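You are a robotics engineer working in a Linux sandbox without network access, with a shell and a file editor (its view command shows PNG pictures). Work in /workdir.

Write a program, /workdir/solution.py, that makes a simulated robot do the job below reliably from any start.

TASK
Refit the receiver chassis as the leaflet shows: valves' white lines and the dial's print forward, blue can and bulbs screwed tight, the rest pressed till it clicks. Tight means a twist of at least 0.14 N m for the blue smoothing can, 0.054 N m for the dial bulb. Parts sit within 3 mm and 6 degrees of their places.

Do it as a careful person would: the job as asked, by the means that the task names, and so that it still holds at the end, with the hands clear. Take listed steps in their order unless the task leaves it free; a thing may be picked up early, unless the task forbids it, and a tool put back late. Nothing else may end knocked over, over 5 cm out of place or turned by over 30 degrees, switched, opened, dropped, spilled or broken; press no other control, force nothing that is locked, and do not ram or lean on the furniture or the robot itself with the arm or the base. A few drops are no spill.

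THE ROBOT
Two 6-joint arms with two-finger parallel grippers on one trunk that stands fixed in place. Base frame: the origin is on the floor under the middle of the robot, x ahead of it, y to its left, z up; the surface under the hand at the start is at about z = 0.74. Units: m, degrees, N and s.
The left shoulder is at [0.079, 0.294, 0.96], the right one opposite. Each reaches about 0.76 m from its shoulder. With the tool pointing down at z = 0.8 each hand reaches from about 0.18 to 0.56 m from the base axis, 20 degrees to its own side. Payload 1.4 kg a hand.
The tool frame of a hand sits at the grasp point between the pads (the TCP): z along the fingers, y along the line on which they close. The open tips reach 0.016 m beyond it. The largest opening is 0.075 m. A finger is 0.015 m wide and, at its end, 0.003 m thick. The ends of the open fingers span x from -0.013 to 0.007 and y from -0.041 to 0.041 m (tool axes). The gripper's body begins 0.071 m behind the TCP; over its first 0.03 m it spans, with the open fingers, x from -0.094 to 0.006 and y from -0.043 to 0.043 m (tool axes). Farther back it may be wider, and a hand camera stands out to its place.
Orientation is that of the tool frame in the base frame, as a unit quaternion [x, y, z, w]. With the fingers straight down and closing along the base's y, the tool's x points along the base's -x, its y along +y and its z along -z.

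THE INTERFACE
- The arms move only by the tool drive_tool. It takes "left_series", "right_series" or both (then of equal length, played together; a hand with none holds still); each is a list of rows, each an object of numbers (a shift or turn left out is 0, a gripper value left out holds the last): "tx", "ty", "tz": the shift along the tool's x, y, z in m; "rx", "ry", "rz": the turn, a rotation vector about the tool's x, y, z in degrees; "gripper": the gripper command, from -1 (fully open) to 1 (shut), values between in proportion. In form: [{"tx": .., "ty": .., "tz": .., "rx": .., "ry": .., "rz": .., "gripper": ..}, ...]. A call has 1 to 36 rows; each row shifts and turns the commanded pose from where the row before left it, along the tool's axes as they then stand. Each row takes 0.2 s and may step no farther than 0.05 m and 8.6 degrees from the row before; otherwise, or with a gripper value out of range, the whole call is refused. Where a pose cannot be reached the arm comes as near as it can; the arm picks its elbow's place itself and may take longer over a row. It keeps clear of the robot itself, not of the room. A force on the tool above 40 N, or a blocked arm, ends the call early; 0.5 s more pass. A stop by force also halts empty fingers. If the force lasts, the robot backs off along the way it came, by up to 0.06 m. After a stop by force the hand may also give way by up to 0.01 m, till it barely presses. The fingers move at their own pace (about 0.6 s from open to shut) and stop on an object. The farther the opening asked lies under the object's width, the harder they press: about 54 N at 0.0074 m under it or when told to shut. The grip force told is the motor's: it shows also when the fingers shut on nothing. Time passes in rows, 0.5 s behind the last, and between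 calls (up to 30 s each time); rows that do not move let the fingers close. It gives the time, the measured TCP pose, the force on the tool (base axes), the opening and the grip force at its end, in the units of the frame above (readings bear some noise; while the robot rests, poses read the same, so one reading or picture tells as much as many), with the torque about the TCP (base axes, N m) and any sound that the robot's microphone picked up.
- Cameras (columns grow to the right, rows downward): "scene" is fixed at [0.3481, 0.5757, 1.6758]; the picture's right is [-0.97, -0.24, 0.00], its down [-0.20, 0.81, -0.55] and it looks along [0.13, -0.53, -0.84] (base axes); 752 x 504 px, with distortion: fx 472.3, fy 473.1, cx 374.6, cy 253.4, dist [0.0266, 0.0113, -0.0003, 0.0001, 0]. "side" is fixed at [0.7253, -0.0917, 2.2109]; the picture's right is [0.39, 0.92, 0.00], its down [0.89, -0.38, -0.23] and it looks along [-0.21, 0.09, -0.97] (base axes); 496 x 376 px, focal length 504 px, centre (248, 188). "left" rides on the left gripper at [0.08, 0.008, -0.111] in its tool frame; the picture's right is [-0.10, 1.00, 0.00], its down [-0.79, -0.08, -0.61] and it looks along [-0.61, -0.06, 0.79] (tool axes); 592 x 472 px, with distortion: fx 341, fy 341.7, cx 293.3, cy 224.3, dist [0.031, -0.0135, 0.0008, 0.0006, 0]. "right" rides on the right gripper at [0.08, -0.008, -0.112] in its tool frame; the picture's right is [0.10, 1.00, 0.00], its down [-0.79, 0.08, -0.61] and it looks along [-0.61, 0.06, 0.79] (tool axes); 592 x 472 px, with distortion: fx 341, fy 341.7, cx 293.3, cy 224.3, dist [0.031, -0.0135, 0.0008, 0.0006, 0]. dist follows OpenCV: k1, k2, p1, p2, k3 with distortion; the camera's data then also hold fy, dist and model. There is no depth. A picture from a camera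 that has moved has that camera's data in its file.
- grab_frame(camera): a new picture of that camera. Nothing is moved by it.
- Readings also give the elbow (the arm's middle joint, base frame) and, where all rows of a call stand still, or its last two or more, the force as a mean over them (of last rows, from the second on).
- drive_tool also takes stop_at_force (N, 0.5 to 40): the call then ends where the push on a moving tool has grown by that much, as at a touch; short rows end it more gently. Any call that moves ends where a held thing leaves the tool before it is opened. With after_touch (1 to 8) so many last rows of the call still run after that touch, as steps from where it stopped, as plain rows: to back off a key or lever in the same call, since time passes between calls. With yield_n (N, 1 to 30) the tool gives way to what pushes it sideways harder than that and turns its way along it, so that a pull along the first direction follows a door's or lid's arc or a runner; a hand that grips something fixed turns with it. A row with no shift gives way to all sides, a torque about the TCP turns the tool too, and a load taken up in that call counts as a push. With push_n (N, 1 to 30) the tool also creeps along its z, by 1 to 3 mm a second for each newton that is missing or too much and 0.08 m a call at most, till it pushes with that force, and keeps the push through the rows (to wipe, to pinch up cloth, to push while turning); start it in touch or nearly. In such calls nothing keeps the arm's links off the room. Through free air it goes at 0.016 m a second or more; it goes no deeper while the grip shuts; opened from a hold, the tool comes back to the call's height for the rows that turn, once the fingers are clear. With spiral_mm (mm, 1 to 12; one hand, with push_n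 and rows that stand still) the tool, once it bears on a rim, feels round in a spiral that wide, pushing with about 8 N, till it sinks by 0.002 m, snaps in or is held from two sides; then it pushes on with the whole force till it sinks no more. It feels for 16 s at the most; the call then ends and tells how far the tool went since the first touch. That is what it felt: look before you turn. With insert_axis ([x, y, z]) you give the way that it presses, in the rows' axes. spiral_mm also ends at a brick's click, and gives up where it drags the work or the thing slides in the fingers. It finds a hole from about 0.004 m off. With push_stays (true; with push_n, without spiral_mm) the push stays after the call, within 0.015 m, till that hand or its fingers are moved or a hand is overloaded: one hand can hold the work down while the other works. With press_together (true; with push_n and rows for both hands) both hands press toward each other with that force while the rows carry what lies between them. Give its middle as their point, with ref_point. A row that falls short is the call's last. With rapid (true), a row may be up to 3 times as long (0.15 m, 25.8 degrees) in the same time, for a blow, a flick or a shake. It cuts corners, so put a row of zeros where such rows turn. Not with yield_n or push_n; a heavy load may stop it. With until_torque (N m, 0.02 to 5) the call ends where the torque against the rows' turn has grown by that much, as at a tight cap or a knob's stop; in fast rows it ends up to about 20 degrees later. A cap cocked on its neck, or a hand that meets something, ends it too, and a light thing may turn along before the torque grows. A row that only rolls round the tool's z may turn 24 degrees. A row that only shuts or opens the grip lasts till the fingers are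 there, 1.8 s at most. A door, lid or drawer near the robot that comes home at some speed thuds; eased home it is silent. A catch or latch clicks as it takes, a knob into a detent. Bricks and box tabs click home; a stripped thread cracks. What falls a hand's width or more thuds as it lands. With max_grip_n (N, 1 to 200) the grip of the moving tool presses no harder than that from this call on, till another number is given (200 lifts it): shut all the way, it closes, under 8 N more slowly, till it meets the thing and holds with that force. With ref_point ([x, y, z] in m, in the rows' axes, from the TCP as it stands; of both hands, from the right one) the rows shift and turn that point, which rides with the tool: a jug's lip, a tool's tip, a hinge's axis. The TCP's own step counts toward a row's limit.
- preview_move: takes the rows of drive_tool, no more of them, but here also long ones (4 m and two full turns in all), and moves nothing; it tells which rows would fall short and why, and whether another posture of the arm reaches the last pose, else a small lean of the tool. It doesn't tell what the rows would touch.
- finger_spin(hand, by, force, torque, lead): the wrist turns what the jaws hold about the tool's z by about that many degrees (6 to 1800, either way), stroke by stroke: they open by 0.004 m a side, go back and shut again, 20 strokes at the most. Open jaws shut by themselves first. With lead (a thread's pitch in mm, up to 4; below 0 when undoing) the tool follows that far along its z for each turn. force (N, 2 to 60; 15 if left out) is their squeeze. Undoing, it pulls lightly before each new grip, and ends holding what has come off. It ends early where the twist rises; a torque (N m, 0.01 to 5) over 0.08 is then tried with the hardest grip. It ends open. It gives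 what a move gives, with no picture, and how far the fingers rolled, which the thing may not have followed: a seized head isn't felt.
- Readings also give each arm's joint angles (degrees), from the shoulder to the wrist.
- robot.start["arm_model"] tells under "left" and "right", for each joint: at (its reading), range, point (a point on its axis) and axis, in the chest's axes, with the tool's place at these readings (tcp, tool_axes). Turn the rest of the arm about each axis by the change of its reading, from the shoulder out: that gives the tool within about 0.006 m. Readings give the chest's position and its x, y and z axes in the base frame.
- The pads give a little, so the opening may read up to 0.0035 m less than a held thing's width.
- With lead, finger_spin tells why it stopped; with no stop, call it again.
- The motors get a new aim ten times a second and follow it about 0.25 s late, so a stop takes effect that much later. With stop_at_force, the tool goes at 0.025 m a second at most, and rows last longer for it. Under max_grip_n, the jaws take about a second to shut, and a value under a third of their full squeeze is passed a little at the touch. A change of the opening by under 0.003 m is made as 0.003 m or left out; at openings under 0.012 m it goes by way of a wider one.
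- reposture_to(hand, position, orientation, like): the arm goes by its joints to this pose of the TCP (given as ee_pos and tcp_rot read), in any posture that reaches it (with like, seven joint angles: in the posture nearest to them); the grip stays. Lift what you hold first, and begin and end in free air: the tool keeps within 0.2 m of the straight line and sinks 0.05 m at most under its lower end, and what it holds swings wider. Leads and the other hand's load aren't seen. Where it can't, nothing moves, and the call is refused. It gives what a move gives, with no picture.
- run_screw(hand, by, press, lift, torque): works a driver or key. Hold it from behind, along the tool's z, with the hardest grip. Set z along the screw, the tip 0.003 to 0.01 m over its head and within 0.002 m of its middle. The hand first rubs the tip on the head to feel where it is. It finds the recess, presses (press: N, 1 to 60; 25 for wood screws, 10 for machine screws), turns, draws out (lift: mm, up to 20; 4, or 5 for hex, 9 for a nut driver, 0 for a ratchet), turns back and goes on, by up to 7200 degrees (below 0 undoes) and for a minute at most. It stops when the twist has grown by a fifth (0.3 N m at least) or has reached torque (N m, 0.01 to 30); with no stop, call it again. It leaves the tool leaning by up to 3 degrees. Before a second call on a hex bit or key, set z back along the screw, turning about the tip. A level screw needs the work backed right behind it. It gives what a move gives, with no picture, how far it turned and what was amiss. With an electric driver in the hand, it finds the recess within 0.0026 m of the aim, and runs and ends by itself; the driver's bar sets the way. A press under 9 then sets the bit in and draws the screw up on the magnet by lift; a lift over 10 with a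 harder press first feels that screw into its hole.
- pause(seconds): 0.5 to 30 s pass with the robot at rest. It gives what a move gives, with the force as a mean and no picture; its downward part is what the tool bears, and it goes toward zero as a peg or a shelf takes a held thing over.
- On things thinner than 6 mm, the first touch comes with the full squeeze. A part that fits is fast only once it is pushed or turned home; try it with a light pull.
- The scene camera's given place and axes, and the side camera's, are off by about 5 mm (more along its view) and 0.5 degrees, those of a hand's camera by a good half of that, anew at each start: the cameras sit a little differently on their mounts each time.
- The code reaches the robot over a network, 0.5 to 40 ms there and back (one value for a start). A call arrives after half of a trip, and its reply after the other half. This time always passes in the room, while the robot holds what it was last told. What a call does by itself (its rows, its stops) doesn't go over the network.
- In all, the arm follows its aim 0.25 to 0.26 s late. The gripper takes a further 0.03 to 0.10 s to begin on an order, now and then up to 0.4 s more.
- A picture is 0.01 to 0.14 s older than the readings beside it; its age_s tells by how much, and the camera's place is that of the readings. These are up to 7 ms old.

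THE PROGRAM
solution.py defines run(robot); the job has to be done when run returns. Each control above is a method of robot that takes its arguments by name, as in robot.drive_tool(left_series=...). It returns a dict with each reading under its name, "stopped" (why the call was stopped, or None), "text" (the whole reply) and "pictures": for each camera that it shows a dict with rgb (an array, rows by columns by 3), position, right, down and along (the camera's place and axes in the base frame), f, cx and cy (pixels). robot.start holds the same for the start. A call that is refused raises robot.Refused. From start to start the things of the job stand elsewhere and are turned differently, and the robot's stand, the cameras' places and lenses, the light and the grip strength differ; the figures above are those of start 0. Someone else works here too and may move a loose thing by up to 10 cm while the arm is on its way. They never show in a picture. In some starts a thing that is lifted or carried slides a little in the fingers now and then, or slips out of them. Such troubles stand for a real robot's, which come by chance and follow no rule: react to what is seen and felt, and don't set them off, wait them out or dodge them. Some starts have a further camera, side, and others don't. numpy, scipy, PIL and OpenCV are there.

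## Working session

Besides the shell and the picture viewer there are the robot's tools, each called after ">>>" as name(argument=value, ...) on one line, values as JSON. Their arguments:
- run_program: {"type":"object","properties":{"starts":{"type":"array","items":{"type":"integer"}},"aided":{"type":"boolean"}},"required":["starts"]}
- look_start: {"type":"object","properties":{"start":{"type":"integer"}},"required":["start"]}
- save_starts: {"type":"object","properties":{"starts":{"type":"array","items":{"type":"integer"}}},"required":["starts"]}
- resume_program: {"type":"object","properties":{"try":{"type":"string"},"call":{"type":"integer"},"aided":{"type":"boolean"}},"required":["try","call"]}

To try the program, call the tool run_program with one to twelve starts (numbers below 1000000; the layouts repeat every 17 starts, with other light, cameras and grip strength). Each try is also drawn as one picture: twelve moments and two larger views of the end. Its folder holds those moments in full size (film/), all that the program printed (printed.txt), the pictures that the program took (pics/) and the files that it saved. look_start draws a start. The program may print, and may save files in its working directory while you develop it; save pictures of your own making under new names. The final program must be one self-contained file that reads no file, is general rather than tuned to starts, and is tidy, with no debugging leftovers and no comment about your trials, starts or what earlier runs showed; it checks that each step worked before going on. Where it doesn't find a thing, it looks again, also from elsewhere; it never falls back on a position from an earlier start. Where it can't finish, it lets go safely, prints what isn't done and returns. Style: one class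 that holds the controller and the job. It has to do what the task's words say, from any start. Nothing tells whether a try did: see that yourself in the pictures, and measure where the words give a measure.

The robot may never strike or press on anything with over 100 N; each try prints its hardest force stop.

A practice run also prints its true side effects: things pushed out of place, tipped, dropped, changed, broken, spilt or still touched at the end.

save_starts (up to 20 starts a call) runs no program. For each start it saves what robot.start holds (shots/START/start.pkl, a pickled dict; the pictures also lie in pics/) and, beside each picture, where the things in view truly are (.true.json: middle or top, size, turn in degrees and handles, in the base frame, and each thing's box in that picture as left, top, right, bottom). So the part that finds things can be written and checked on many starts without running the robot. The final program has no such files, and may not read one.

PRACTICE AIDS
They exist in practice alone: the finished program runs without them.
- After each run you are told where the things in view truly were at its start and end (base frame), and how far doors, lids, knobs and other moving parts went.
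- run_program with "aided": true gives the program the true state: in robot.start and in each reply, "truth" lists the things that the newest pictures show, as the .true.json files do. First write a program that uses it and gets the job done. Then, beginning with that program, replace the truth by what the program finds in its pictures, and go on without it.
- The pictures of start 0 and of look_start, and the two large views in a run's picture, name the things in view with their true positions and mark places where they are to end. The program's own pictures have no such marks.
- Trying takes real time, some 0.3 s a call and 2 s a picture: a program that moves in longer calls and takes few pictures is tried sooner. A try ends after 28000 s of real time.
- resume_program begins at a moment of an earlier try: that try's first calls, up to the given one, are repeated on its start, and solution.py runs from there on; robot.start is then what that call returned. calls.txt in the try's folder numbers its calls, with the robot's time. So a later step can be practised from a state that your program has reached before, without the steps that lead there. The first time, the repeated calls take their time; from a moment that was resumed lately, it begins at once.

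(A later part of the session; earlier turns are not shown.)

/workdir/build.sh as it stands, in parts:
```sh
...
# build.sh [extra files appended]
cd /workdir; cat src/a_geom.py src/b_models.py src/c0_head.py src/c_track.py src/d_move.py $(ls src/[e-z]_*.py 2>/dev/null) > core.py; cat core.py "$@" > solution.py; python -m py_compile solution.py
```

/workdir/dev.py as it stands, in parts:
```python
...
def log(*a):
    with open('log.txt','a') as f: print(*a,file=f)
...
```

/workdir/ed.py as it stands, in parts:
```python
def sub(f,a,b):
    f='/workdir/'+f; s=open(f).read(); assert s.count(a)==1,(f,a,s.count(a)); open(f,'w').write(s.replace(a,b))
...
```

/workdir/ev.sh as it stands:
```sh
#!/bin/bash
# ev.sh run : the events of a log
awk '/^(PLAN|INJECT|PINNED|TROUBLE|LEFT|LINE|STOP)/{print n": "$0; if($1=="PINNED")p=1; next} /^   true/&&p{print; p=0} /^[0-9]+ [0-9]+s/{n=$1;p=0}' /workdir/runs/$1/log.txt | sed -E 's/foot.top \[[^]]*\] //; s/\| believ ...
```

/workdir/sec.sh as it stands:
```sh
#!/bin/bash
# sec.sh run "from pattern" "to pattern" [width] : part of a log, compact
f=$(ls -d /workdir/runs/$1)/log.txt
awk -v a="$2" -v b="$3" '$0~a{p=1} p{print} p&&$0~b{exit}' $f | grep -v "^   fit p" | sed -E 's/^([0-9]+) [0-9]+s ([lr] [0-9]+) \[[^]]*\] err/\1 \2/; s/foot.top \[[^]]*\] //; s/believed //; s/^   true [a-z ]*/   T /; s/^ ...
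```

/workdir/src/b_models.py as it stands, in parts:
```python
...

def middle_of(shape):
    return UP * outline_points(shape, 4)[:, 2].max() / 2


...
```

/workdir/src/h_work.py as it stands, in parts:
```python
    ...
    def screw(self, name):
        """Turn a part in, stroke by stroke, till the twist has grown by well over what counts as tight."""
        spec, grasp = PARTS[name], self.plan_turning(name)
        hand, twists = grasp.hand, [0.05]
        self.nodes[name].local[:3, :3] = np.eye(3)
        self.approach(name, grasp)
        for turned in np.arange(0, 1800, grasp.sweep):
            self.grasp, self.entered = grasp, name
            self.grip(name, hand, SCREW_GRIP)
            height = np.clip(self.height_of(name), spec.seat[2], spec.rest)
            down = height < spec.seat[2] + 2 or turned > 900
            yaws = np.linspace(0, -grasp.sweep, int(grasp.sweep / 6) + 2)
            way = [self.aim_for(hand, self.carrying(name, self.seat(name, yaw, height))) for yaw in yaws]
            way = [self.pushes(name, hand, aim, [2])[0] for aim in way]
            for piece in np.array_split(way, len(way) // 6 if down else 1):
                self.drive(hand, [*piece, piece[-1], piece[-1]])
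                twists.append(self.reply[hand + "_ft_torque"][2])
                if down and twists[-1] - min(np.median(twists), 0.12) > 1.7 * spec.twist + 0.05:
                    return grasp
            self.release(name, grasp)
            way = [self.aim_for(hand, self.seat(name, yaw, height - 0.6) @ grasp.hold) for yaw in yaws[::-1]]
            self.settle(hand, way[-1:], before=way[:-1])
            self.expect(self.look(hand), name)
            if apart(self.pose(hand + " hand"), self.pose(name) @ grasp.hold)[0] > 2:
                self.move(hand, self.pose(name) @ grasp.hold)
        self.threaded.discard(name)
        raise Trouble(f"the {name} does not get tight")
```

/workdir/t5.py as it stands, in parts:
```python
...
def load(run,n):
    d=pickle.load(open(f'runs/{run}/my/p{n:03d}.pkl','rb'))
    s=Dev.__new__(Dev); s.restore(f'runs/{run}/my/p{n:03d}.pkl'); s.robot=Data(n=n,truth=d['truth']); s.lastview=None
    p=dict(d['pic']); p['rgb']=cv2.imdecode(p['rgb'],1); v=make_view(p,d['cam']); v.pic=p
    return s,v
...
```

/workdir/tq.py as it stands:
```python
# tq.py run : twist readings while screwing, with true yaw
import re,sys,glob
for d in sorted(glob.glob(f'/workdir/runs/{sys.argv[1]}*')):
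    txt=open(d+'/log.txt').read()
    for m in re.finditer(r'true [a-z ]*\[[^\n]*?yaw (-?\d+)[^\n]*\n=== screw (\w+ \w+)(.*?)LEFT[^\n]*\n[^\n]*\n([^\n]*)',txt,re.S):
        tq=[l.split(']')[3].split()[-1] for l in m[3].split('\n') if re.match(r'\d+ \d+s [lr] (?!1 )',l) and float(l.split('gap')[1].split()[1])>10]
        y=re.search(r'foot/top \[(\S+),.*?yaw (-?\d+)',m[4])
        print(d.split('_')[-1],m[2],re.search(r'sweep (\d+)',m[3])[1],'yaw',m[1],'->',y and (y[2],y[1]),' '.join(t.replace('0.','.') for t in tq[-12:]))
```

>>> run_program(starts=[34,35,36,37], aided=true)

```text
start 34: the program ran to its end; ended at 1308 s after 607 calls; force stops 0; side effects: none; picture: runs/036_start34/film.png
truly, at the start (base frame, m): receiver chassis middle [0.605, -0.013, 0.784], turned -91.0 degrees; black dial glass middle [0.596, -0.407, 0.774], turned -157.0 degrees; red valve middle [0.475, 0.218, 0.787], turned -72.0 degrees; gold valve middle [0.411, 0.226, 0.787], turned -132.0 degrees; grey valve middle [0.483, 0.284, 0.783], turned -87.0 degrees; glass valve middle [0.546, 0.276, 0.792], turned -112.0 degrees; black valve middle [0.538, 0.21, 0.789], turned -57.0 degrees; cream tuning drum middle [0.419, 0.292, 0.758], turned -97.0 degrees; copper coil can middle [0.632, -0.223, 0.779], turned -87.0 degrees; silver valve screen middle [0.423, 0.385, 0.771], turned -58.0 degrees; copper coil can middle [0.636, -0.289, 0.779], turned -87.0 degrees; silver valve screen middle [0.669, 0.343, 0.771], turned -74.0 degrees; blue smoothing can middle [0.572, -0.293, 0.781], turned -87.0 degrees; green voltage plug middle [0.569, -0.227, 0.758], turned -87.0 degrees; dial bulb middle [0.505, -0.23, 0.761], turned -87.0 degrees; dial bulb middle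 [0.509, -0.296, 0.761], turned -87.0 degrees
truly, at the end (base frame, m): receiver chassis middle [0.604, -0.013, 0.784], turned -91.0 degrees; black dial glass middle [0.54, -0.011, 0.81], turned -91.0 degrees; red valve middle [0.675, 0.114, 0.823], turned -91.0 degrees; gold valve middle [0.672, -0.016, 0.823], turned -91.0 degrees; grey valve middle [0.605, 0.049, 0.819], turned -91.0 degrees; glass valve middle [0.604, -0.015, 0.828], turned -91.0 degrees; black valve middle [0.602, -0.078, 0.825], turned -91.0 degrees; cream tuning drum middle [0.607, 0.115, 0.823], turned -114.0 degrees; copper coil can middle [0.674, 0.049, 0.816], turned -61.0 degrees; silver valve screen middle [0.675, 0.114, 0.813], turned -89.0 degrees; copper coil can middle [0.671, -0.081, 0.816], turned -69.0 degrees; silver valve screen middle [0.672, -0.016, 0.813], turned -83.0 degrees; blue smoothing can middle [0.602, -0.143, 0.818], turned -76.0 degrees; green voltage plug middle [0.54, -0.154, 0.796], turned -76.0 degrees; dial bulb middle [0.544, 0.09, 0.812], turned -62.0 degrees; dial bulb middle [0.54, -0.114, 0.812], turned -69.0 degrees
The chassis is refitted.

start 35: the program ran to its end; ended at 1417 s after 650 calls; force stops 0; side effects: none; picture: runs/036_start35/film.png
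truly, at the start (base frame, m): receiver chassis middle [0.557, -0.007, 0.784], turned -89.0 degrees; black dial glass middle [0.464, -0.386, 0.774], turned 177.0 degrees; red valve middle [0.506, 0.225, 0.787], turned -75.0 degrees; gold valve middle [0.443, 0.236, 0.787], turned -135.0 degrees; grey valve middle [0.517, 0.29, 0.783], turned -90.0 degrees; glass valve middle [0.58, 0.279, 0.792], turned -115.0 degrees; black valve middle [0.569, 0.214, 0.789], turned -60.0 degrees; cream tuning drum middle [0.454, 0.301, 0.758], turned -100.0 degrees; copper coil can middle [0.619, -0.232, 0.779], turned -94.0 degrees; silver valve screen middle [0.448, 0.388, 0.771], turned -89.0 degrees; copper coil can middle [0.615, -0.298, 0.779], turned -94.0 degrees; silver valve screen middle [0.665, 0.339, 0.771], turned -96.0 degrees; blue smoothing can middle [0.551, -0.294, 0.781], turned -94.0 degrees; green voltage plug middle [0.555, -0.228, 0.758], turned -94.0 degrees; dial bulb middle [0.492, -0.224, 0.761], turned -94.0 degrees; dial bulb middle [0.487, -0.29, 0.761], turned -94.0 degrees
truly, at the end (base frame, m): receiver chassis middle [0.557, -0.007, 0.784], turned -89.0 degrees; black dial glass middle [0.492, -0.008, 0.81], turned -89.0 degrees; red valve middle [0.623, 0.122, 0.823], turned -90.0 degrees; gold valve middle [0.625, -0.008, 0.823], turned -89.0 degrees; grey valve middle [0.556, 0.055, 0.819], turned -90.0 degrees; glass valve middle [0.557, -0.009, 0.828], turned -89.0 degrees; black valve middle [0.558, -0.073, 0.825], turned -89.0 degrees; cream tuning drum middle [0.555, 0.121, 0.823], turned -7.0 degrees; copper coil can middle [0.624, 0.057, 0.816], turned -89.0 degrees; silver valve screen middle [0.623, 0.122, 0.813], turned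 -124.0 degrees; copper coil can middle [0.626, -0.073, 0.816], turned -74.0 degrees; silver valve screen middle [0.625, -0.008, 0.813], turned -109.0 degrees; blue smoothing can middle [0.559, -0.137, 0.818], turned -82.0 degrees; green voltage plug middle [0.497, -0.15, 0.796], turned -59.0 degrees; dial bulb middle [0.493, 0.094, 0.812], turned -67.0 degrees; dial bulb middle [0.496, -0.11, 0.812], turned -74.0 degrees
At the first screen: the first screen is not where it was.
At the blue can: the blue can does not get tight.
The chassis is refitted.

start 36: the program ran to its end; ended at 1193 s after 533 calls; force stops 2, the hardest at 40 N; side effects: none; picture: runs/036_start36/film.png
truly, at the start (base frame, m): receiver chassis middle [0.528, -0.003, 0.784], turned -87.0 degrees; black dial glass middle [0.461, -0.401, 0.774], turned -154.0 degrees; red valve middle [0.542, 0.223, 0.787], turned -64.0 degrees; gold valve middle [0.478, 0.221, 0.787], turned -124.0 degrees; grey valve middle [0.541, 0.289, 0.783], turned -79.0 degrees; glass valve middle [0.605, 0.29, 0.792], turned -104.0 degrees; black valve middle [0.606, 0.224, 0.789], turned -49.0 degrees; cream tuning drum middle [0.477, 0.287, 0.758], turned -89.0 degrees; copper coil can middle [0.562, -0.225, 0.779], turned -91.0 degrees; silver valve screen middle [0.453, 0.362, 0.771], turned -93.0 degrees; copper coil can middle [0.561, -0.291, 0.779], turned -91.0 degrees; silver valve screen middle [0.703, 0.371, 0.771], turned -78.0 degrees; blue smoothing can middle [0.497, -0.29, 0.781], turned -91.0 degrees; green voltage plug middle [0.498, -0.224, 0.758], turned -91.0 degrees; dial bulb middle [0.434, -0.223, 0.761], turned -91.0 degrees; dial bulb middle [0.433,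 -0.289, 0.761], turned -91.0 degrees
truly, at the end (base frame, m): receiver chassis middle [0.527, -0.003, 0.784], turned -87.0 degrees; black dial glass middle [0.464, -0.005, 0.81], turned -87.0 degrees; red valve middle [0.589, 0.128, 0.823], turned -87.0 degrees; gold valve middle [0.595, -0.002, 0.823], turned -87.0 degrees; grey valve middle [0.525, 0.059, 0.819], turned -88.0 degrees; glass valve middle [0.527, -0.005, 0.828], turned -87.0 degrees; black valve middle [0.531, -0.069, 0.825], turned -87.0 degrees; cream tuning drum middle [0.521, 0.125, 0.823], turned 153.0 degrees; copper coil can middle [0.592, 0.063, 0.816], turned -87.0 degrees; silver valve screen middle [0.589, 0.128, 0.813], turned -124.0 degrees; copper coil can middle [0.598, -0.067, 0.816], turned -65.0 degrees; silver valve screen middle [0.595, -0.002, 0.813], turned -114.0 degrees; blue smoothing can middle [0.533, -0.133, 0.818], turned -72.0 degrees; green voltage plug middle [0.472, -0.148, 0.796], turned -88.0 degrees; dial bulb middle [0.461, 0.096, 0.812], turned -57.0 degrees; dial bulb middle [0.47, -0.108, 0.812], turned -57.0 degrees
The chassis is refitted.

start 37: the program ran to its end; ended at 419 s after 167 calls; force stops 0; side effects: none; picture: runs/036_start37/film.png
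truly, at the start (base frame, m): receiver chassis middle [0.606, -0.011, 0.784], turned -93.0 degrees; black dial glass middle [0.503, -0.393, 0.774], turned -169.0 degrees; red valve middle [0.507, 0.234, 0.787], turned -70.0 degrees; gold valve middle [0.443, 0.24, 0.787], turned -130.0 degrees; grey valve middle [0.513, 0.3, 0.783], turned -85.0 degrees; glass valve middle [0.577, 0.294, 0.792], turned -110.0 degrees; black valve middle [0.571, 0.228, 0.789], turned -55.0 degrees; cream tuning drum middle [0.449, 0.306, 0.758], turned -95.0 degrees; copper coil can middle [0.58, -0.235, 0.779], turned -90.0 degrees; silver valve screen middle [0.517, 0.415, 0.771], turned -97.0 degrees; copper coil can middle [0.58, -0.301, 0.779], turned -90.0 degrees; silver valve screen middle [0.626, 0.412, 0.771], turned -108.0 degrees; blue smoothing can middle [0.516, -0.301, 0.781], turned -90.0 degrees; green voltage plug middle [0.516, -0.235, 0.758], turned -90.0 degrees; dial bulb middle [0.452, -0.235, 0.761], turned -90.0 degrees; dial bulb middle [0.452, -0.301, 0.761], turned -90.0 degrees
truly, at the end (base frame, m): receiver chassis middle [0.606, -0.011, 0.784], turned -93.0 degrees; black dial glass middle [0.503, -0.393, 0.774], turned -169.0 degrees; red valve middle [0.679, 0.114, 0.823], turned -93.0 degrees; gold valve middle [0.673, -0.016, 0.823], turned -93.0 degrees; grey valve middle [0.512, 0.3, 0.783], turned -85.0 degrees; glass valve middle [0.576, 0.294, 0.792], turned -110.0 degrees; black valve middle [0.57, 0.228, 0.789], turned -55.0 degrees; cream tuning drum middle [0.449, 0.306, 0.758], turned -95.0 degrees; copper coil can middle [0.676, 0.049, 0.816], turned -46.0 degrees; silver valve screen middle [0.679, 0.114, 0.813], turned -130.0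 degrees; copper coil can middle [0.722, -0.444, 0.757], turned 119.0 degrees; silver valve screen middle [0.673, -0.016, 0.813], turned -134.0 degrees; blue smoothing can middle [0.515, -0.301, 0.781], turned -90.0 degrees; green voltage plug middle [0.515, -0.235, 0.758], turned -90.0 degrees; dial bulb middle [0.451, -0.235, 0.761], turned -90.0 degrees; dial bulb middle [0.451, -0.301, 0.761], turned -90.0 degrees
At the second coil can: the second coil can is not in the fingers.
At the second coil can: the second coil can lies where the fingers cannot take it.
At the second coil can: the second coil can lies where the fingers cannot take it.
At the second coil can: the second coil can lies where the fingers cannot take it.
Not done: second coil can, black valve, glass valve, grey valve, blue can, tuning drum, voltage plug, first bulb, second bulb, dial glass.
```

```bash
cd /workdir; python tq.py 036; ./sec.sh 036_start35 "=== enter blue" "=== fetch tuning" 150 | awk 'NR<36 || /TROUBLE|===|PLAN|LEFT|STOP/'; ./sec.sh 036_start37 "=== fetch second coil" "TROUBLE" 170; ./ev.sh 036_start37 | tail -14
```

```text
start34 blue can 67 yaw 14 -> ('14', '0.783') .06 .05 .00 .10 .04 .07 .08 .05 .05 .19 .32 .49
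start34 first bulb 105 yaw 28 -> ('28', '0.796') .04 .00 .03 .03 .04 .12 .15 .07 .08 .18 .09 .27
start34 second bulb 127 yaw 22 -> ('21', '0.796') .02 .03 .02 .01 .01 .04 .01 .02 .14 .16 .16 .19
start35 blue can 75 yaw 8 -> ('8', '0.783') .28 .19 .29 .18 .27 .19 .29 .17 .07 .04 .03 .09
start35 first bulb 172 yaw 23 -> ('23', '0.796') .01 .03 .04 .03 .02 .00 .05 .04 -.01 .02 .10 .21
start35 second bulb 180 yaw 16 -> ('16', '0.796') .01 .04 .04 .06 .03 .00 .02 .03 .03 .03 .05 .25
start36 blue can 97 yaw 18 -> ('17', '0.783') .01 .06 .00 .06 .01 .03 .03 .02 .02 .02 .22 .43
start36 first bulb 180 yaw 33 -> ('33', '0.796') .02 .01 .02 -.02 .03 .01 .04 .02 -.02 .01 .08 .26
start36 second bulb 180 yaw 32 -> ('33', '0.796') .00 -.02 .02 .00 .04 .01 .01 -.03 .01 -.03 .09 .23
=== enter blue can (call 242)
243 r 16 z871.3 [-1.5 1.8 -1.8 -.1 .2 .4] F [8 3 -0] [-.04 .06 .00] gap 30.6 57.1  
 p244r off [-.8 1.7] h 74.6 tilt .2 ch .58 held .52
 T [558 -135 849] yaw 9 tilt 0 | [562.8 -130.2 849.6] yaw 9 tilt .2 
245 r 8 z855.3 [-1.8 .5 -1.1 -.1 .5 .1] F [-1 -0 -2] [.00 .03 -.01] gap 30.6 56.6  
 p246r off [-1.1 .5] h 58.9 tilt .4 ch .56 held .46
 T [558 -137 833] yaw 8 tilt 0 | [562.7 -131.3 833.9] yaw 8 tilt .4 
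247 r 7 z852.5 [-2.1 .5 -3.2 -.2 .5 .1] F [5 2 -0] [-.03 .05 .01] gap 30.6 57.0  
 p248r off [-1.8 -.4] h 56.1 tilt .7 ch .58 held .47
 T [558 -137 831] yaw 8 tilt 0 | [562.2 -132.1 831.1] yaw 9 tilt .7 
249 r 7 z852.0 [-1.9 .8 -4.6 -.1 .4 .1] F [3 1 -1] [.02 .02 -.04] gap 30.6 57.2  
 p250r off [-.2 1.1] h 55.8 tilt .2 ch .59 held .47
 T [559 -136 830] yaw 8 tilt 1 | [563.3 -130.7 830.8] yaw 9 tilt .2 
251 r 14 z849.1 [4.0 2.3 9.0 .4 -1.4 .1] F [1 1 3] [.00 .02 -.01] gap 30.6 57.4  
 p252r off [.7 1.5] h 53.6 tilt .3 ch .58 held .46
 T [560 -135 828] yaw 8 tilt 1 | [564.1 -130.3 828.6] yaw 8 tilt .3 
253 r 8 z855.8 [-1.5 1.0 -1.2 -.1 .5 .3] F [0 0 -0] [-.04 .01 .03] gap 30.6 57.2  
 p254r off [-.6 .0] h 60.2 tilt .0 ch .59 held .47
 T [559 -137 834] yaw 9 tilt 1 | [563.0 -131.8 835.2] yaw 9 tilt .0 
255 r 7 z852.7 [-2.1 .4 -3.2 -.3 .7 .1] F [1 -0 -0] [.01 .00 .01] gap 30.6 57.0  
 p256r off [-1.3 -1.1] h 57.1 tilt .2 ch .58 held .46
 T [559 -138 831] yaw 8 tilt 0 | [562.4 -132.9 832.1] yaw 8 tilt .2 
257 r 7 z854.1 [-2.1 1.2 -2.2 -.2 .5 .0] F [-2 -1 -2] [.00 .00 -.01] gap 30.6 57.0  
 p258r off [-1.0 1.2] h 58.5 tilt .1 ch .60 held .47
 T [559 -136 833] yaw 8 tilt 1 | [562.6 -130.7 833.5] yaw 9 tilt .1 
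259 r 7 z851.9 [-2.4 .5 -4.2 -.2 .6 .2] F [-2 -1 -1] [.00 -.01 .03] gap 30.6 57.4  
 p260r off [-1.2 -.9] h 56.3 tilt .3 ch .57 held .46
 T [559 -138 830] yaw 9 tilt 0 | [562.6 -132.7 831.3] yaw 9 tilt .3 
261 r 15 z843.8 [2.6 1.9 4.7 0 -.8 .3] F [2 -0 1] [-.07 .18 .01] gap 30.6 56.6  
 p262r off [-2.3 -1.0] h 48.5 tilt 1.3 ch .56 held .45
 T [559 -137 823] yaw 8 tilt 0 | [562.1 -132.5 823.5] yaw 9 tilt 1.3 
263 r 1 z842.3 [.8 1.2 3.1 -.1 -.2 .2] F [0 1 0] [-.04 -.01 .01] gap 45.6 .0  
264 r 10 z874.8 [0 1.7 -.7 .1 .1 .2] F [0 1 0] [.03 -.01 -.02] gap 45.6 .1  
 p265r blue can .51 in hand [7.2 -1.6 33.0]
LEFT blue can 
=== screw blue can (call 265)
PLAN blue can turning right lean 30 turn 75 yaw 0 skew 0 sweep 75.0 ease .48
TROUBLE <run_path>.Trouble: the blue can does not get tight
=== draw_back (call 413)
=== fetch blue can (call 419)
PLAN blue can fitting right lean 25 turn 15 yaw .0 skew 0 sweep 0 ease 1.00
=== enter blue can (call 428)
LEFT blue can 
=== screw blue can (call 437)
PLAN blue can turning right lean 25 turn 68 yaw 0 skew 0 sweep 67.5 ease .49
LEFT blue can 
=== fetch tuning drum (call 446)
=== fetch second coil can (call 133)
PLAN second coil can fitting right lean 50 turn 0 yaw 22 skew 0 sweep 0 ease 1.00
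134 r 27 z849.2 [-1.0 .7 .3 0 0 -.1] F [-0 -0 -1] [.01 -.03 .05] gap 47.9 .0  
 p135r second coil can .56 in hand [35.7 -3.9 40.3]
136 r 11 z795.0 [-.8 0 -.1 -.1 -.1 -.1] F [0 1 -1] [-.03 .02 .02] gap 47.9 .0  
 p137r second coil can .00 in hand [-4.2 -.3 4.3]
138 r 1 z795.1 [-.6 -.1 -.1 .0 -.1 .0] F [-0 -1 1] [-.01 -.04 .03] gap 32.7 52.2  
139 r 12 z819.5 [-2.2 -1.2 -3.8 .0 .6 .1] F [-0 0 -1] [-.01 .02 .00] gap 32.7 50.3  
 p140r off [-83.7 -224.4] h 30.6 tilt 1.0 ch .40 held .52
 T [578 -301 803] yaw 1 tilt 1 | [582.7 -302.8 803.6] yaw .1 tilt 1.0 
=== enter second coil can (call 140)
STOP stopped in row 5 (right hand): the held thing left the tool; the commanded pose is now the measured one
142 r 25 z900.7 [-92.1 -220.2 33.0 0 1.0 -19.7] F [0 -0 0] [.00 -.01 .01] gap .0 39.3  
TROUBLE <run_path>.Trouble: the second coil can is not in the fingers
110: LEFT second screen snap
110: PLAN first coil can fitting right lean 65 turn -30 yaw 45.0 ease 0.54
132: LEFT first coil can snap
132: PLAN second coil can fitting right lean 50 turn 0 yaw 22.5 ease 1.00
139: STOP stopped in row 5 (right hand): the held thing left the tool; the commanded pose is now the measured one
142: TROUBLE <run_path>. second coil can is not in the fingers
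154: PINNED [709 -426 762] 0.33 [726 -446 757] t87/30
   T [722 -444 757] yaw 209.0 tilt 90 
154: PLAN second coil can fitting right lean 100 turn -75 yaw 150.0 ease -0.69
154: TROUBLE <run_path>. second coil can lies where the fingers cannot take it
158: PLAN second coil can fitting right lean 100 turn -75 yaw 142.5 ease -0.68
158: TROUBLE <run_path>. second coil can lies where the fingers cannot take it
158: PLAN second coil can fitting right lean 100 turn -75 yaw 142.5 ease -0.68
158: TROUBLE <run_path>. second coil can lies where the fingers cannot take it
```

```bash
cd /workdir && ./sec.sh 036_start35 "=== screw blue" "=== fetch tuning" 130 > /tmp/s; grep -E "gap 3[01]" /tmp/s | grep -vE "^[0-9]+ r 1 " | head -34 | cut -c1-100; echo ...; sed -n '/=== fetch blue/,$p' /tmp/s | grep -v "^ T" | sed -n '7,60p'
```

```text
273 r 16 z841.6 [6.0 2.4 8.1 .3 -1.9 .3] F [-1 -0 2] [.02 -.13 .05] gap 30.9 34.4  
278 r 16 z840.6 [4.9 2.6 7.5 .5 -1.6 .1] F [-4 -1 1] [.08 .09 .07] gap 30.7 33.4  
283 r 16 z839.4 [5.3 2.2 9.1 .5 -1.7 .3] F [-1 -1 1] [.04 .01 .04] gap 30.7 33.5  
289 r 16 z840.8 [5.5 2.2 7.1 .5 -1.7 .6] F [-2 -1 0] [.02 -.18 .06] gap 30.9 34.3  
295 r 16 z841.6 [5.6 2.1 7.5 .4 -1.6 .6] F [-2 -0 1] [-.03 -.07 .01] gap 30.8 34.2  
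300 r 16 z839.0 [5.6 1.9 10.1 .4 -1.8 .7] F [-2 -1 2] [-.01 .01 .03] gap 30.7 33.3  
305 r 16 z836.8 [4.6 1.7 8.8 .6 -1.6 .6] F [-1 -1 1] [.05 .17 .02] gap 30.9 33.9  
311 r 16 z839.5 [5.4 2.1 7.5 .4 -1.6 .7] F [0 -1 1] [.04 -.01 .06] gap 30.8 34.3  
316 r 16 z838.0 [5.4 2.3 8.6 .6 -1.5 .4] F [-2 -2 2] [.11 -.23 .01] gap 30.6 33.7  
321 r 16 z836.5 [4.1 1.4 8.0 .5 -1.3 .5] F [-4 -1 2] [.12 -.16 .06] gap 30.9 34.3  
326 r 16 z836.9 [5.2 1.7 9.4 .6 -1.6 1.0] F [-1 -1 2] [-.03 .04 .01] gap 30.9 34.2  
331 r 9 z836.5 [4.9 2.0 8.8 .6 -1.4 .8] F [1 0 3] [-.01 -.06 .07] gap 30.6 33.6  
332 r 9 z836.2 [4.8 2.0 8.4 .7 -1.7 .9] F [-2 0 1] [-.07 .18 .05] gap 30.6 34.1  
338 r 9 z838.0 [5.4 3.5 6.4 .9 -1.7 .7] F [2 0 2] [.06 .05 -.01] gap 30.8 34.3  
339 r 9 z838.1 [6.1 2.6 6.4 .7 -1.7 .7] F [-2 -1 0] [.07 -.09 .03] gap 30.8 33.7  
345 r 9 z838.2 [6.4 3.5 6.6 .9 -1.7 1.0] F [-0 -1 2] [.08 .02 .05] gap 30.9 34.6  
346 r 9 z837.6 [7.0 2.2 5.9 .6 -2.1 .7] F [-6 -3 1] [.06 -.03 .06] gap 30.9 34.0  
351 r 9 z836.3 [5.2 2.9 8.1 .7 -1.8 1.7] F [-1 -1 1] [.03 -.03 .19] gap 30.7 33.1  
352 r 9 z836.1 [5.3 2.5 7.8 .7 -1.6 1.9] F [0 -1 1] [.08 .02 .25] gap 30.8 34.2  
358 r 9 z837.7 [10.8 6.5 6.5 1.3 -2.9 2.5] F [3 0 1] [.09 .05 .28] gap 30.6 32.6  
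359 r 9 z837.5 [10.4 2.7 6.1 .6 -2.6 1.7] F [0 -1 1] [.01 -.01 .21] gap 30.7 32.5  
364 r 9 z834.2 [11.1 6.3 7.3 1.2 -3.2 2.4] F [1 -1 1] [.11 .07 .29] gap 30.6 31.1  
365 r 9 z834.3 [10.3 2.1 7.3 .3 -2.8 1.4] F [1 -1 0] [.03 .00 .20] gap 30.8 32.5  
370 r 9 z833.4 [10.8 5.6 8.1 1.4 -3.2 2.3] F [3 1 1] [.03 .06 .32] gap 30.6 31.2  
371 r 9 z833.1 [10.3 2.1 7.8 .5 -2.6 1.4] F [1 -0 1] [.00 -.03 .16] gap 30.8 32.7  
376 r 9 z834.6 [11.2 4.7 7.7 1.5 -3.0 2.5] F [2 1 1] [.05 .01 .27] gap 30.6 32.1  
377 r 9 z834.9 [8.7 2.3 8.0 .6 -2.3 1.6] F [5 0 2] [-.02 .05 .21] gap 30.8 33.2  
382 r 9 z834.8 [10.5 5.4 8.1 1.3 -3.1 2.3] F [3 1 2] [.04 .13 .24] gap 30.6 32.2  
389 r 9 z837.8 [9.5 5.3 5.6 1.2 -2.7 2.1] F [3 0 1] [.09 .07 .28] gap 30.6 32.4  
390 r 9 z838.0 [8.4 2.7 5.8 .7 -2.4 1.4] F [4 0 0] [-.04 .01 .19] gap 30.8 33.3  
395 r 9 z835.6 [11.0 5.7 7.4 1.7 -3.0 2.6] F [3 -0 2] [.04 .06 .29] gap 30.6 31.9  
396 r 9 z835.6 [11.1 2.6 7.3 .9 -2.7 1.6] F [-2 -1 0] [-.01 -.03 .18] gap 30.8 32.5  
402 r 9 z835.9 [10.1 4.5 7.4 1.3 -2.8 2.4] F [1 0 1] [.02 .04 .27] gap 30.6 31.6  
403 r 9 z835.9 [10.7 1.6 7.4 .5 -2.8 1.5] F [1 -0 0] [.01 .00 .19] gap 30.8 33.5  
...
424 r 7 z839.2 [.0 .4 1.1 .0 -.2 .2] F [-3 -0 1] [-.01 .03 .02] gap 45.8 .0  
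 p425r blue can .57 in hand [-3.1 -.5 5.9]
426 r 1 z839.4 [.2 -.1 1.2 -.1 -.2 .1] F [1 -0 1] [-.01 .07 -.04] gap 30.6 57.4  
427 r 12 z840.8 [.4 -.6 -26.5 -.7 1.1 .1] F [1 -1 -9] [.15 -.12 .07] gap 30.6 56.9  
 p428r off [0 .2] h 43.3 tilt .1 ch .57 held .57
=== enter blue can (call 428)
429 r 8 z841.7 [.3 -.6 -30.6 -.4 1.4 .3] F [11 4 -9] [-.14 .13 .04] gap 30.6 56.6  
 p430r off [-.1 .1] h 43.3 tilt .1 ch .58 held .58
431 r 8 z841.2 [.3 -.2 -15.0 0 .5 .3] F [1 -0 -6] [.07 -.10 .03] gap 30.6 57.7  
 p432r off [0 .2] h 43.3 tilt .2 ch .58 held .57
433 r 13 z841.2 [5.4 .8 -11.0 .2 -.6 .3] F [3 1 -3] [-.04 .11 .09] gap 30.6 56.9  
 p434r off [.0 .1] h 43.3 tilt .1 ch .57 held .57
435 r 1 z849.4 [.4 -.9 -2.9 -.3 0 .1] F [1 0 -0] [-.02 -.02 -.02] gap 45.5 .2  
436 r 9 z879.0 [-1.3 .1 -.3 .0 .1 0] F [-2 0 0] [.00 .00 .01] gap 45.5 .2  
 p437r blue can .67 in hand [4.3 -.9 43.8]
LEFT blue can 
SEAT blue can [0 0 .8 .0 -.1 0]
=== screw blue can (call 437)
PLAN blue can turning right lean 25 turn 68 yaw 0 skew 0 sweep 67.5 ease .49
438 r 15 z883.7 [-1.0 .6 -.3 -.2 .1 -.1] F [-7 -2 -1] [.01 -.02 .02] gap 45.5 .0  
 p439r blue can .65 in hand [14.8 -1.4 44.9]
440 r 10 z839.0 [-1.4 0 -.1 .1 -.1 0] F [-1 0 -1] [.02 .03 .02] gap 45.5 .1  
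 p441r blue can .63 in hand [-3.4 -.7 3.9]
442 r 1 z839.5 [-.5 -.6 .3 .1 -.1 -.1] F [-2 0 0] [.08 -.19 -.09] gap 30.7 33.6  
443 r 9 z837.4 [6.7 3.7 7.9 .9 -2.3 3.3] F [1 -1 2] [.09 .01 .55] gap 30.7 33.4  
444 r 1 z835.9 [3.6 1.0 6.3 .4 -1.3 .9] F [-1 0 0] [.01 -.04 .06] gap 45.8 .0  
445 r 10 z865.3 [-1.4 -.2 -.8 -.1 .2 -.1] F [3 1 1] [-.05 .02 .03] gap 45.8 .0  
 p446r blue can .64 in hand [6.5 -.8 29.3]
LEFT blue can 
SEAT blue can [.1 0 .6 -.1 0 0]
=== fetch tuning drum (call 446)
```

```bash
cd /workdir && cat > tq2.py <<'E'
# per stroke: twist readings and how far the part truly turned
import re,sys,glob,pickle,numpy as np
from types import SimpleNamespace as Data
for run in sys.argv[1:]:
 for d in sorted(glob.glob(f'/workdir/runs/{run}*')):
  txt=open(d+'/log.txt').read()
  for m in re.finditer(r'true [a-z ]*\[(\d+) (-?\d+)[^\n]*?yaw (-?\d+)[^\n]*\n=== screw (\w+ \w+)(.*?)(LEFT|TROUBLE)',txt,re.S):
    xy=np.array([int(m[1]),int(m[2])])/1000; yaw=int(m[3]); out=[]; cur=[]; sw=int(re.search(r'sweep (\d+)',m[5])[1]); free=[]; tot=0
    for l in m[5].split('\n'):
        if re.match(r'\d+ \d+s [lr] (?!1 )',l) and float(l.split('gap')[1].split()[1])>10: cur.append(float(l.split(']')[3].split()[-1]))
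        p=re.match(r' +p(\d+)[lr] ',l)
        if p and cur:
            T=pickle.load(open(f'{d}/my/p{int(p[1]):03d}.pkl','rb'))['truth']; t=min(T,key=lambda t:np.linalg.norm(t['centre'][:2]-xy))
            dy=(yaw-t['yaw']-90+60)%360-60; yaw=t['yaw']+90; tot+=dy
            if dy>sw*.85-6 and not out and max(cur)<.2: free+=cur
            else: out.append(' '.join('%d'%(c*100) for c in cur)+f'>{dy:.0f}')
            cur=[]
    print(d.split('start')[-1],m[4][:3],f'sw{sw} tot{tot:.0f} free med %d top'%(np.median(free or [0])*100),[int(c*100) for c in sorted(free)[-3:]],'|',' | '.join(out[:6]))
E
python tq2.py 025 026 027 030 036
```

```text
7 blu sw172 tot1080 free med 6 top [8, 10, 11] | 12 39>48
7 blu sw112 tot1076 free med 7 top [8, 11, 12] | 5 23>63
7 fir sw180 tot719 free med 4 top [7, 8, 12] | 18>3
7 sec sw172 tot715 free med 5 top [8, 9, 9] | 14>29
10 blu sw60 tot1071 free med 7 top [10, 10, 11] | 7 26>59
10 fir sw135 tot717 free med 5 top [6, 7, 9] | 8 15>44
10 sec sw120 tot720 free med 5 top [8, 8, 9] | 23>6
5 blu sw112 tot1070 free med 7 top [9, 10, 10] | 7 25>64
5 fir sw180 tot719 free med 4 top [8, 9, 12] | 22>8
5 sec sw172 tot710 free med 3 top [6, 6, 7] | 17>27
6 blu sw105 tot1075 free med 6 top [9, 9, 10] | 26>28
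6 fir sw180 tot714 free med 4 top [9, 9, 14] | 
6 sec sw180 tot719 free med 2 top [5, 5, 6] | 6 3 5 3 8 21>176
9 blu sw82 tot1080 free med 6 top [9, 11, 12] | 8 7 21>82 | 38>13
11 blu sw75 tot1080 free med 6 top [7, 7, 10] | 20 59>40
11 fir sw150 tot721 free med 2 top [2, 3, 3] | 2 -1 19>113
11 sec sw127 tot721 free med 2 top [4, 4, 7] | 1 11 20>91
12 blu sw82 tot1080 free med 3 top [6, 8, 8] | 6 21>82 | 33 27>8 | 36>0
12 fir sw127 tot718 free med 3 top [4, 5, 9] | 3 26>77
12 sec sw127 tot721 free med 0 top [2, 2, 3] | 2 0 11>100 | 15 26>0
13 blu sw90 tot1081 free med 3 top [6, 7, 7] | 2 22>88 | 57>7
13 fir sw180 tot721 free med 3 top [6, 8, 10] | 27>5
13 sec sw172 tot721 free med 2 top [3, 3, 4] | 5 15 22>35
9 blu sw82 tot1080 free med 4 top [6, 6, 8] | 7 21>82 | 55>9
9 fir sw180 tot720 free med 2 top [5, 6, 6] | 1 -1 3 -1 30>175
9 sec sw180 tot721 free med 2 top [3, 4, 4] | 48>11
34 blu sw67 tot1080 free med 5 top [8, 10, 19] | 32 49>9
34 fir sw105 tot720 free med 3 top [4, 5, 12] | 15 7 8>0 | 18 9 27>0
34 sec sw127 tot721 free med 2 top [3, 4, 5] | 2 14 16>84 | 16 19>0
35 blu sw75 tot1080 free med 5 top [6, 7, 7] | 19 25>37 | 28 21>0 | 28 20>0 | 32 16>0 | 27 21>0 | 24 30>0
35 blu sw67 tot0 free med 0 top [] | 55>0
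35 fir sw172 tot720 free med 2 top [4, 4, 5] | 10 21>34
35 sec sw180 tot720 free med 3 top [4, 4, 6] | 3 3 3 5 25>173
36 blu sw97 tot1081 free med 2 top [4, 6, 6] | 2 2 22>97 | 43>9
36 fir sw180 tot720 free med 1 top [3, 4, 8] | 26>9
36 sec sw180 tot719 free med 1 top [2, 4, 9] | 23>9
```

```bash
cd /workdir && python - <<'E'
from ed import *
sub('src/h_work.py','''                if down and twists[-1] - min(np.median(twists), 0.12) > 1.7 * spec.twist + 0.05:
''','''                grown = np.array(twists[-4:]) - min(np.median(twists), 0.12)
                if down and (grown[-1] > 1.7 * spec.twist + 0.05 or np.sort(grown)[1] > spec.twist + 0.02 and len(grown) > 3):
''')
sub('src/h_work.py','''                grown = np.array(twists[-4:]) - min(np.median(twists), 0.12)
                if down and (grown[-1] > 1.7 * spec.twist + 0.05 or np.sort(grown)[1] > spec.twist + 0.02 and len(grown) > 3):
''','''                if down and is_tight(twists, spec.twist):
''')
sub('src/b_models.py','''def middle_of(shape):''','''def is_tight(twists, wanted):
    """Whether the twists read show more than friction can feign: once far more than wanted, or lastingly more."""
    grown = np.array(twists[-5:]) - min(np.median(twists), 0.12)
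    return grown[-1] > 1.7 * wanted + 0.05 or grown.sum() / 5 > wanted + 0.035


def middle_of(shape):''')
E
./build.sh dev.py x1.py xfull.py
```

```text
(no output)
```

>>> run_program(starts=[38,42,48,39,41,44], aided=true)

```text
start 38: the program ran to its end; ended at 1130 s after 488 calls; force stops 0; side effects: none; picture: runs/037_start38/film.png
truly, at the start (base frame, m): receiver chassis middle [0.532, 0.009, 0.784], turned -89.0 degrees; black dial glass middle [0.522, -0.401, 0.774], turned -149.0 degrees; red valve middle [0.518, 0.227, 0.787], turned -67.0 degrees; gold valve middle [0.454, 0.228, 0.787], turned -127.0 degrees; grey valve middle [0.52, 0.292, 0.783], turned -82.0 degrees; glass valve middle [0.584, 0.291, 0.792], turned -107.0 degrees; black valve middle [0.582, 0.225, 0.789], turned -52.0 degrees; cream tuning drum middle [0.457, 0.294, 0.758], turned -92.0 degrees; copper coil can middle [0.594, -0.228, 0.779], turned -102.0 degrees; silver valve screen middle [0.495, 0.378, 0.771], turned -117.0 degrees; copper coil can middle [0.58, -0.293, 0.779], turned -102.0 degrees; silver valve screen middle [0.698, 0.261, 0.771], turned -55.0 degrees; blue smoothing can middle [0.518, -0.28, 0.781], turned -102.0 degrees; green voltage plug middle [0.531, -0.215, 0.758], turned -102.0 degrees; dial bulb middle [0.468, -0.202, 0.761], turned -102.0 degrees; dial bulb middle [0.455, -0.267, 0.761], turned -102.0 degrees
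truly, at the end (base frame, m): receiver chassis middle [0.532, 0.009, 0.784], turned -89.0 degrees; black dial glass middle [0.468, 0.008, 0.81], turned -89.0 degrees; red valve middle [0.599, 0.138, 0.823], turned -89.0 degrees; gold valve middle [0.6, 0.008, 0.823], turned -90.0 degrees; grey valve middle [0.532, 0.071, 0.819], turned -89.0 degrees; glass valve middle [0.532, 0.007, 0.828], turned -88.0 degrees; black valve middle [0.533, -0.057, 0.825], turned -89.0 degrees; cream tuning drum middle [0.531, 0.137, 0.823], turned 1.0 degrees; copper coil can middle [0.599, 0.073, 0.816], turned -97.0 degrees; silver valve screen middle [0.599, 0.138, 0.813], turned -138.0 degrees; copper coil can middle [0.601, -0.057, 0.816], turned -82.0 degrees; silver valve screen middle [0.6, 0.008, 0.813], turned -47.0 degrees; blue smoothing can middle [0.534, -0.121, 0.818], turned -89.0 degrees; green voltage plug middle [0.472, -0.134, 0.796], turned -104.0 degrees; dial bulb middle [0.469, 0.11, 0.812], turned -67.0 degrees; dial bulb middle [0.471, -0.094, 0.812], turned -74.0 degrees
The chassis is refitted.

start 42: the program ran to its end; ended at 798 s after 309 calls; force stops 0; side effects: none; picture: runs/037_start42/film.png
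truly, at the start (base frame, m): receiver chassis middle [0.616, 0.008, 0.784], turned -92.0 degrees; black dial glass middle [0.476, -0.393, 0.774], turned -162.0 degrees; red valve middle [0.56, 0.233, 0.787], turned -62.0 degrees; gold valve middle [0.496, 0.23, 0.787], turned -122.0 degrees; grey valve middle [0.556, 0.299, 0.783], turned -77.0 degrees; glass valve middle [0.62, 0.303, 0.792], turned -102.0 degrees; black valve middle [0.624, 0.237, 0.789], turned -47.0 degrees; cream tuning drum middle [0.492, 0.296, 0.758], turned -87.0 degrees; copper coil can middle [0.587, -0.223, 0.779], turned -90.0 degrees; silver valve screen middle [0.52, 0.382, 0.771], turned -88.0 degrees; copper coil can middle [0.587, -0.289, 0.779], turned -90.0 degrees; silver valve screen middle [0.696, 0.362, 0.771], turned -100.0 degrees; blue smoothing can middle [0.523, -0.29, 0.781], turned -90.0 degrees; green voltage plug middle [0.523, -0.224, 0.758], turned -90.0 degrees; dial bulb middle [0.459, -0.224, 0.761], turned -90.0 degrees; dial bulb middle [0.459, -0.29, 0.761], turned -90.0 degrees
truly, at the end (base frame, m): 
At the second coil can: the second coil can is not in the fingers.
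At the second coil can: the second coil can is not where it was.
At the second coil can: the second coil can is not in the fingers.
At the second coil can: the second coil can does not click home.
At the second coil can: the second coil can does not click home.
At the second coil can: the second coil can does not click home.
Not done: second coil can, black valve, glass valve, grey valve, blue can, tuning drum, voltage plug, first bulb, second bulb, dial glass.

start 48: the program ran to its end; ended at 1162 s after 509 calls; force stops 0; side effects: none; picture: runs/037_start48/film.png
truly, at the start (base frame, m): receiver chassis middle [0.534, 0.003, 0.784], turned -90.0 degrees; black dial glass middle [0.528, -0.386, 0.774], turned -161.0 degrees; red valve middle [0.576, 0.231, 0.787], turned -72.0 degrees; gold valve middle [0.512, 0.239, 0.787], turned -132.0 degrees; grey valve middle [0.584, 0.296, 0.783], turned -87.0 degrees; glass valve middle [0.647, 0.288, 0.792], turned -112.0 degrees; black valve middle [0.639, 0.223, 0.789], turned -57.0 degrees; cream tuning drum middle [0.52, 0.304, 0.758], turned -97.0 degrees; copper coil can middle [0.531, -0.237, 0.779], turned -92.0 degrees; silver valve screen middle [0.422, 0.293, 0.771], turned -71.0 degrees; copper coil can middle [0.529, -0.303, 0.779], turned -92.0 degrees; silver valve screen middle [0.709, 0.397, 0.771], turned -75.0 degrees; blue smoothing can middle [0.465, -0.302, 0.781], turned -92.0 degrees; green voltage plug middle [0.467, -0.236, 0.758], turned -92.0 degrees; dial bulb middle [0.403, -0.234, 0.761], turned -92.0 degrees; dial bulb middle [0.401, -0.3, 0.761], turned -92.0 degrees
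truly, at the end (base frame, m): receiver chassis middle [0.534, 0.003, 0.784], turned -90.0 degrees; black dial glass middle [0.47, 0.003, 0.81], turned -90.0 degrees; red valve middle [0.602, 0.131, 0.823], turned -90.0 degrees; gold valve middle [0.602, 0.001, 0.823], turned -91.0 degrees; grey valve middle [0.534, 0.065, 0.819], turned -90.0 degrees; glass valve middle [0.534, 0.001, 0.828], turned -90.0 degrees; black valve middle [0.534, -0.063, 0.825], turned -90.0 degrees; cream tuning drum middle [0.534, 0.131, 0.823], turned 30.0 degrees; copper coil can middle [0.602, 0.066, 0.816], turned -68.0 degrees; silver valve screen middle [0.602, 0.131, 0.813], turned -86.0 degrees; copper coil can middle [0.602, -0.064, 0.816], turned -68.0 degrees; silver valve screen middle [0.602, 0.001, 0.813], turned -112.0 degrees; blue smoothing can middle [0.534, -0.127, 0.818], turned -75.0 degrees; green voltage plug middle [0.472, -0.139, 0.796], turned -90.0 degrees; dial bulb middle [0.472, 0.105, 0.812], turned -60.0 degrees; dial bulb middle [0.472, -0.099, 0.812], turned -68.0 degrees
The chassis is refitted.

start 39: the program ran to its end; ended at 2277 s after 662 calls; force stops 0; side effects: rc lamp0 is still touched; picture: runs/037_start39/film.png
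truly, at the start (base frame, m): receiver chassis middle [0.525, -0.005, 0.784], turned -90.0 degrees; black dial glass middle [0.596, -0.382, 0.774], turned -158.0 degrees; red valve middle [0.512, 0.222, 0.787], turned -69.0 degrees; gold valve middle [0.448, 0.227, 0.787], turned -129.0 degrees; grey valve middle [0.517, 0.288, 0.783], turned -84.0 degrees; glass valve middle [0.58, 0.284, 0.792], turned -109.0 degrees; black valve middle [0.576, 0.218, 0.789], turned -54.0 degrees; cream tuning drum middle [0.453, 0.293, 0.758], turned -94.0 degrees; copper coil can middle [0.59, -0.232, 0.779], turned -95.0 degrees; silver valve screen middle [0.487, 0.378, 0.771], turned -105.0 degrees; copper coil can middle [0.584, -0.298, 0.779], turned -95.0 degrees; silver valve screen middle [0.616, 0.41, 0.771], turned -118.0 degrees; blue smoothing can middle [0.52, -0.292, 0.781], turned -95.0 degrees; green voltage plug middle [0.526, -0.226, 0.758], turned -95.0 degrees; dial bulb middle [0.462, -0.221, 0.761], turned -95.0 degrees; dial bulb middle [0.457, -0.287, 0.761], turned -95.0 degrees
truly, at the end (base frame, m): receiver chassis middle [0.525, -0.005, 0.784], turned -90.0 degrees; black dial glass middle [0.596, -0.382, 0.774], turned -158.0 degrees; red valve middle [0.593, 0.123, 0.823], turned -91.0 degrees; gold valve middle [0.593, -0.007, 0.823], turned -90.0 degrees; grey valve middle [0.525, 0.057, 0.819], turned -90.0 degrees; glass valve middle [0.525, -0.007, 0.828], turned -90.0 degrees; black valve middle [0.525, -0.071, 0.825], turned -90.0 degrees; cream tuning drum middle [0.525, 0.123, 0.823], turned 150.0 degrees; copper coil can middle [0.593, 0.058, 0.816], turned -97.0 degrees; silver valve screen middle [0.593, 0.123, 0.813], turned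 -128.0 degrees; copper coil can middle [0.594, -0.072, 0.816], turned -75.0 degrees; silver valve screen middle [0.593, -0.007, 0.813], turned -163.0 degrees; blue smoothing can middle [0.526, -0.135, 0.818], turned -75.0 degrees; green voltage plug middle [0.464, -0.147, 0.796], turned -97.0 degrees; dial bulb middle [0.463, 0.097, 0.812], turned 53.0 degrees; dial bulb middle [0.455, -0.287, 0.761], turned -95.0 degrees

start 41: the program ran to its end; ended at 1181 s after 506 calls; force stops 1, the hardest at 40 N; side effects: none; picture: runs/037_start41/film.png
truly, at the start (base frame, m): receiver chassis middle [0.528, -0.01, 0.784], turned -90.0 degrees; black dial glass middle [0.642, -0.4, 0.774], turned -145.0 degrees; red valve middle [0.535, 0.202, 0.787], turned -69.0 degrees; gold valve middle [0.472, 0.207, 0.787], turned -129.0 degrees; grey valve middle [0.541, 0.268, 0.783], turned -84.0 degrees; glass valve middle [0.604, 0.263, 0.792], turned -109.0 degrees; black valve middle [0.599, 0.197, 0.789], turned -54.0 degrees; cream tuning drum middle [0.477, 0.272, 0.758], turned -94.0 degrees; copper coil can middle [0.602, -0.23, 0.779], turned -90.0 degrees; silver valve screen middle [0.457, 0.371, 0.771], turned -103.0 degrees; copper coil can middle [0.602, -0.296, 0.779], turned -90.0 degrees; silver valve screen middle [0.534, 0.358, 0.771], turned -78.0 degrees; blue smoothing can middle [0.538, -0.296, 0.781], turned -90.0 degrees; green voltage plug middle [0.538, -0.23, 0.758], turned -90.0 degrees; dial bulb middle [0.474, -0.229, 0.761], turned -90.0 degrees; dial bulb middle [0.474, -0.295, 0.761], turned -90.0 degrees
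truly, at the end (base frame, m): receiver chassis middle [0.528, -0.01, 0.784], turned -90.0 degrees; black dial glass middle [0.463, -0.01, 0.81], turned -90.0 degrees; red valve middle [0.596, 0.118, 0.823], turned -91.0 degrees; gold valve middle [0.596, -0.012, 0.823], turned -90.0 degrees; grey valve middle [0.528, 0.052, 0.819], turned -91.0 degrees; glass valve middle [0.527, -0.012, 0.828], turned -90.0 degrees; black valve middle [0.527, -0.076, 0.825], turned -91.0 degrees; cream tuning drum middle [0.528, 0.118, 0.823], turned 150.0 degrees; copper coil can middle [0.596, 0.053, 0.816], turned -91.0 degrees; silver valve screen middle [0.596, 0.118, 0.813], turned -134.0 degrees; copper coil can middle [0.595, -0.077, 0.816], turned -68.0 degrees; silver valve screen middle [0.596, -0.012, 0.813], turned -117.0 degrees; blue smoothing can middle [0.527, -0.14, 0.818], turned -75.0 degrees; green voltage plug middle [0.465, -0.152, 0.796], turned -91.0 degrees; dial bulb middle [0.466, 0.092, 0.812], turned -54.0 degrees; dial bulb middle [0.465, -0.112, 0.812], turned -60.0 degrees
The chassis is refitted.

start 44: the program ran to its end; ended at 790 s after 340 calls; force stops 0; side effects: none; picture: runs/037_start44/film.png
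truly, at the start (base frame, m): receiver chassis middle [0.609, 0.003, 0.784], turned -83.0 degrees; black dial glass middle [0.503, -0.406, 0.774], turned -167.0 degrees; red valve middle [0.552, 0.234, 0.787], turned -59.0 degrees; gold valve middle [0.488, 0.228, 0.787], turned -119.0 degrees; grey valve middle [0.545, 0.3, 0.783], turned -74.0 degrees; glass valve middle [0.609, 0.306, 0.792], turned -99.0 degrees; black valve middle [0.615, 0.24, 0.789], turned -44.0 degrees; cream tuning drum middle [0.482, 0.294, 0.758], turned -84.0 degrees; copper coil can middle [0.592, -0.217, 0.779], turned -89.0 degrees; silver valve screen middle [0.435, 0.403, 0.771], turned -89.0 degrees; copper coil can middle [0.594, -0.283, 0.779], turned -89.0 degrees; silver valve screen middle [0.563, 0.394, 0.771], turned -91.0 degrees; blue smoothing can middle [0.53, -0.284, 0.781], turned -89.0 degrees; green voltage plug middle [0.528, -0.218, 0.758], turned -89.0 degrees; dial bulb middle [0.464, -0.219, 0.761], turned -89.0 degrees; dial bulb middle [0.466, -0.285, 0.761], turned -89.0 degrees
truly, at the end (base frame, m): receiver chassis middle [0.609, 0.003, 0.784], turned -83.0 degrees; black dial glass middle [0.503, -0.406, 0.774], turned -167.0 degrees; red valve middle [0.661, 0.139, 0.823], turned -83.0 degrees; gold valve middle [0.677, 0.009, 0.823], turned -83.0 degrees; grey valve middle [0.602, 0.065, 0.819], turned -83.0 degrees; glass valve middle [0.609, 0.001, 0.828], turned -83.0 degrees; black valve middle [0.617, -0.062, 0.825], turned -83.0 degrees; cream tuning drum middle [0.48, 0.294, 0.758], turned -85.0 degrees; copper coil can middle [0.669, 0.074, 0.816], turned -38.0 degrees; silver valve screen middle [0.661, 0.139, 0.813], turned -119.0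 degrees; copper coil can middle [0.685, -0.055, 0.816], turned -68.0 degrees; silver valve screen middle [0.677, 0.009, 0.813], turned -103.0 degrees; blue smoothing can middle [0.628, -0.126, 0.828], turned 136.0 degrees; green voltage plug middle [0.525, -0.218, 0.758], turned -89.0 degrees; dial bulb middle [0.461, -0.219, 0.761], turned -89.0 degrees; dial bulb middle [0.462, -0.285, 0.761], turned -89.0 degrees
At the blue can: the blue can is not in the fingers.
At the blue can: the blue can is not where it was.
At the blue can: the blue can is not where it was.
At the blue can: the blue can is not where it was.
Not done: blue can, tuning drum, voltage plug, first bulb, second bulb, dial glass.
```

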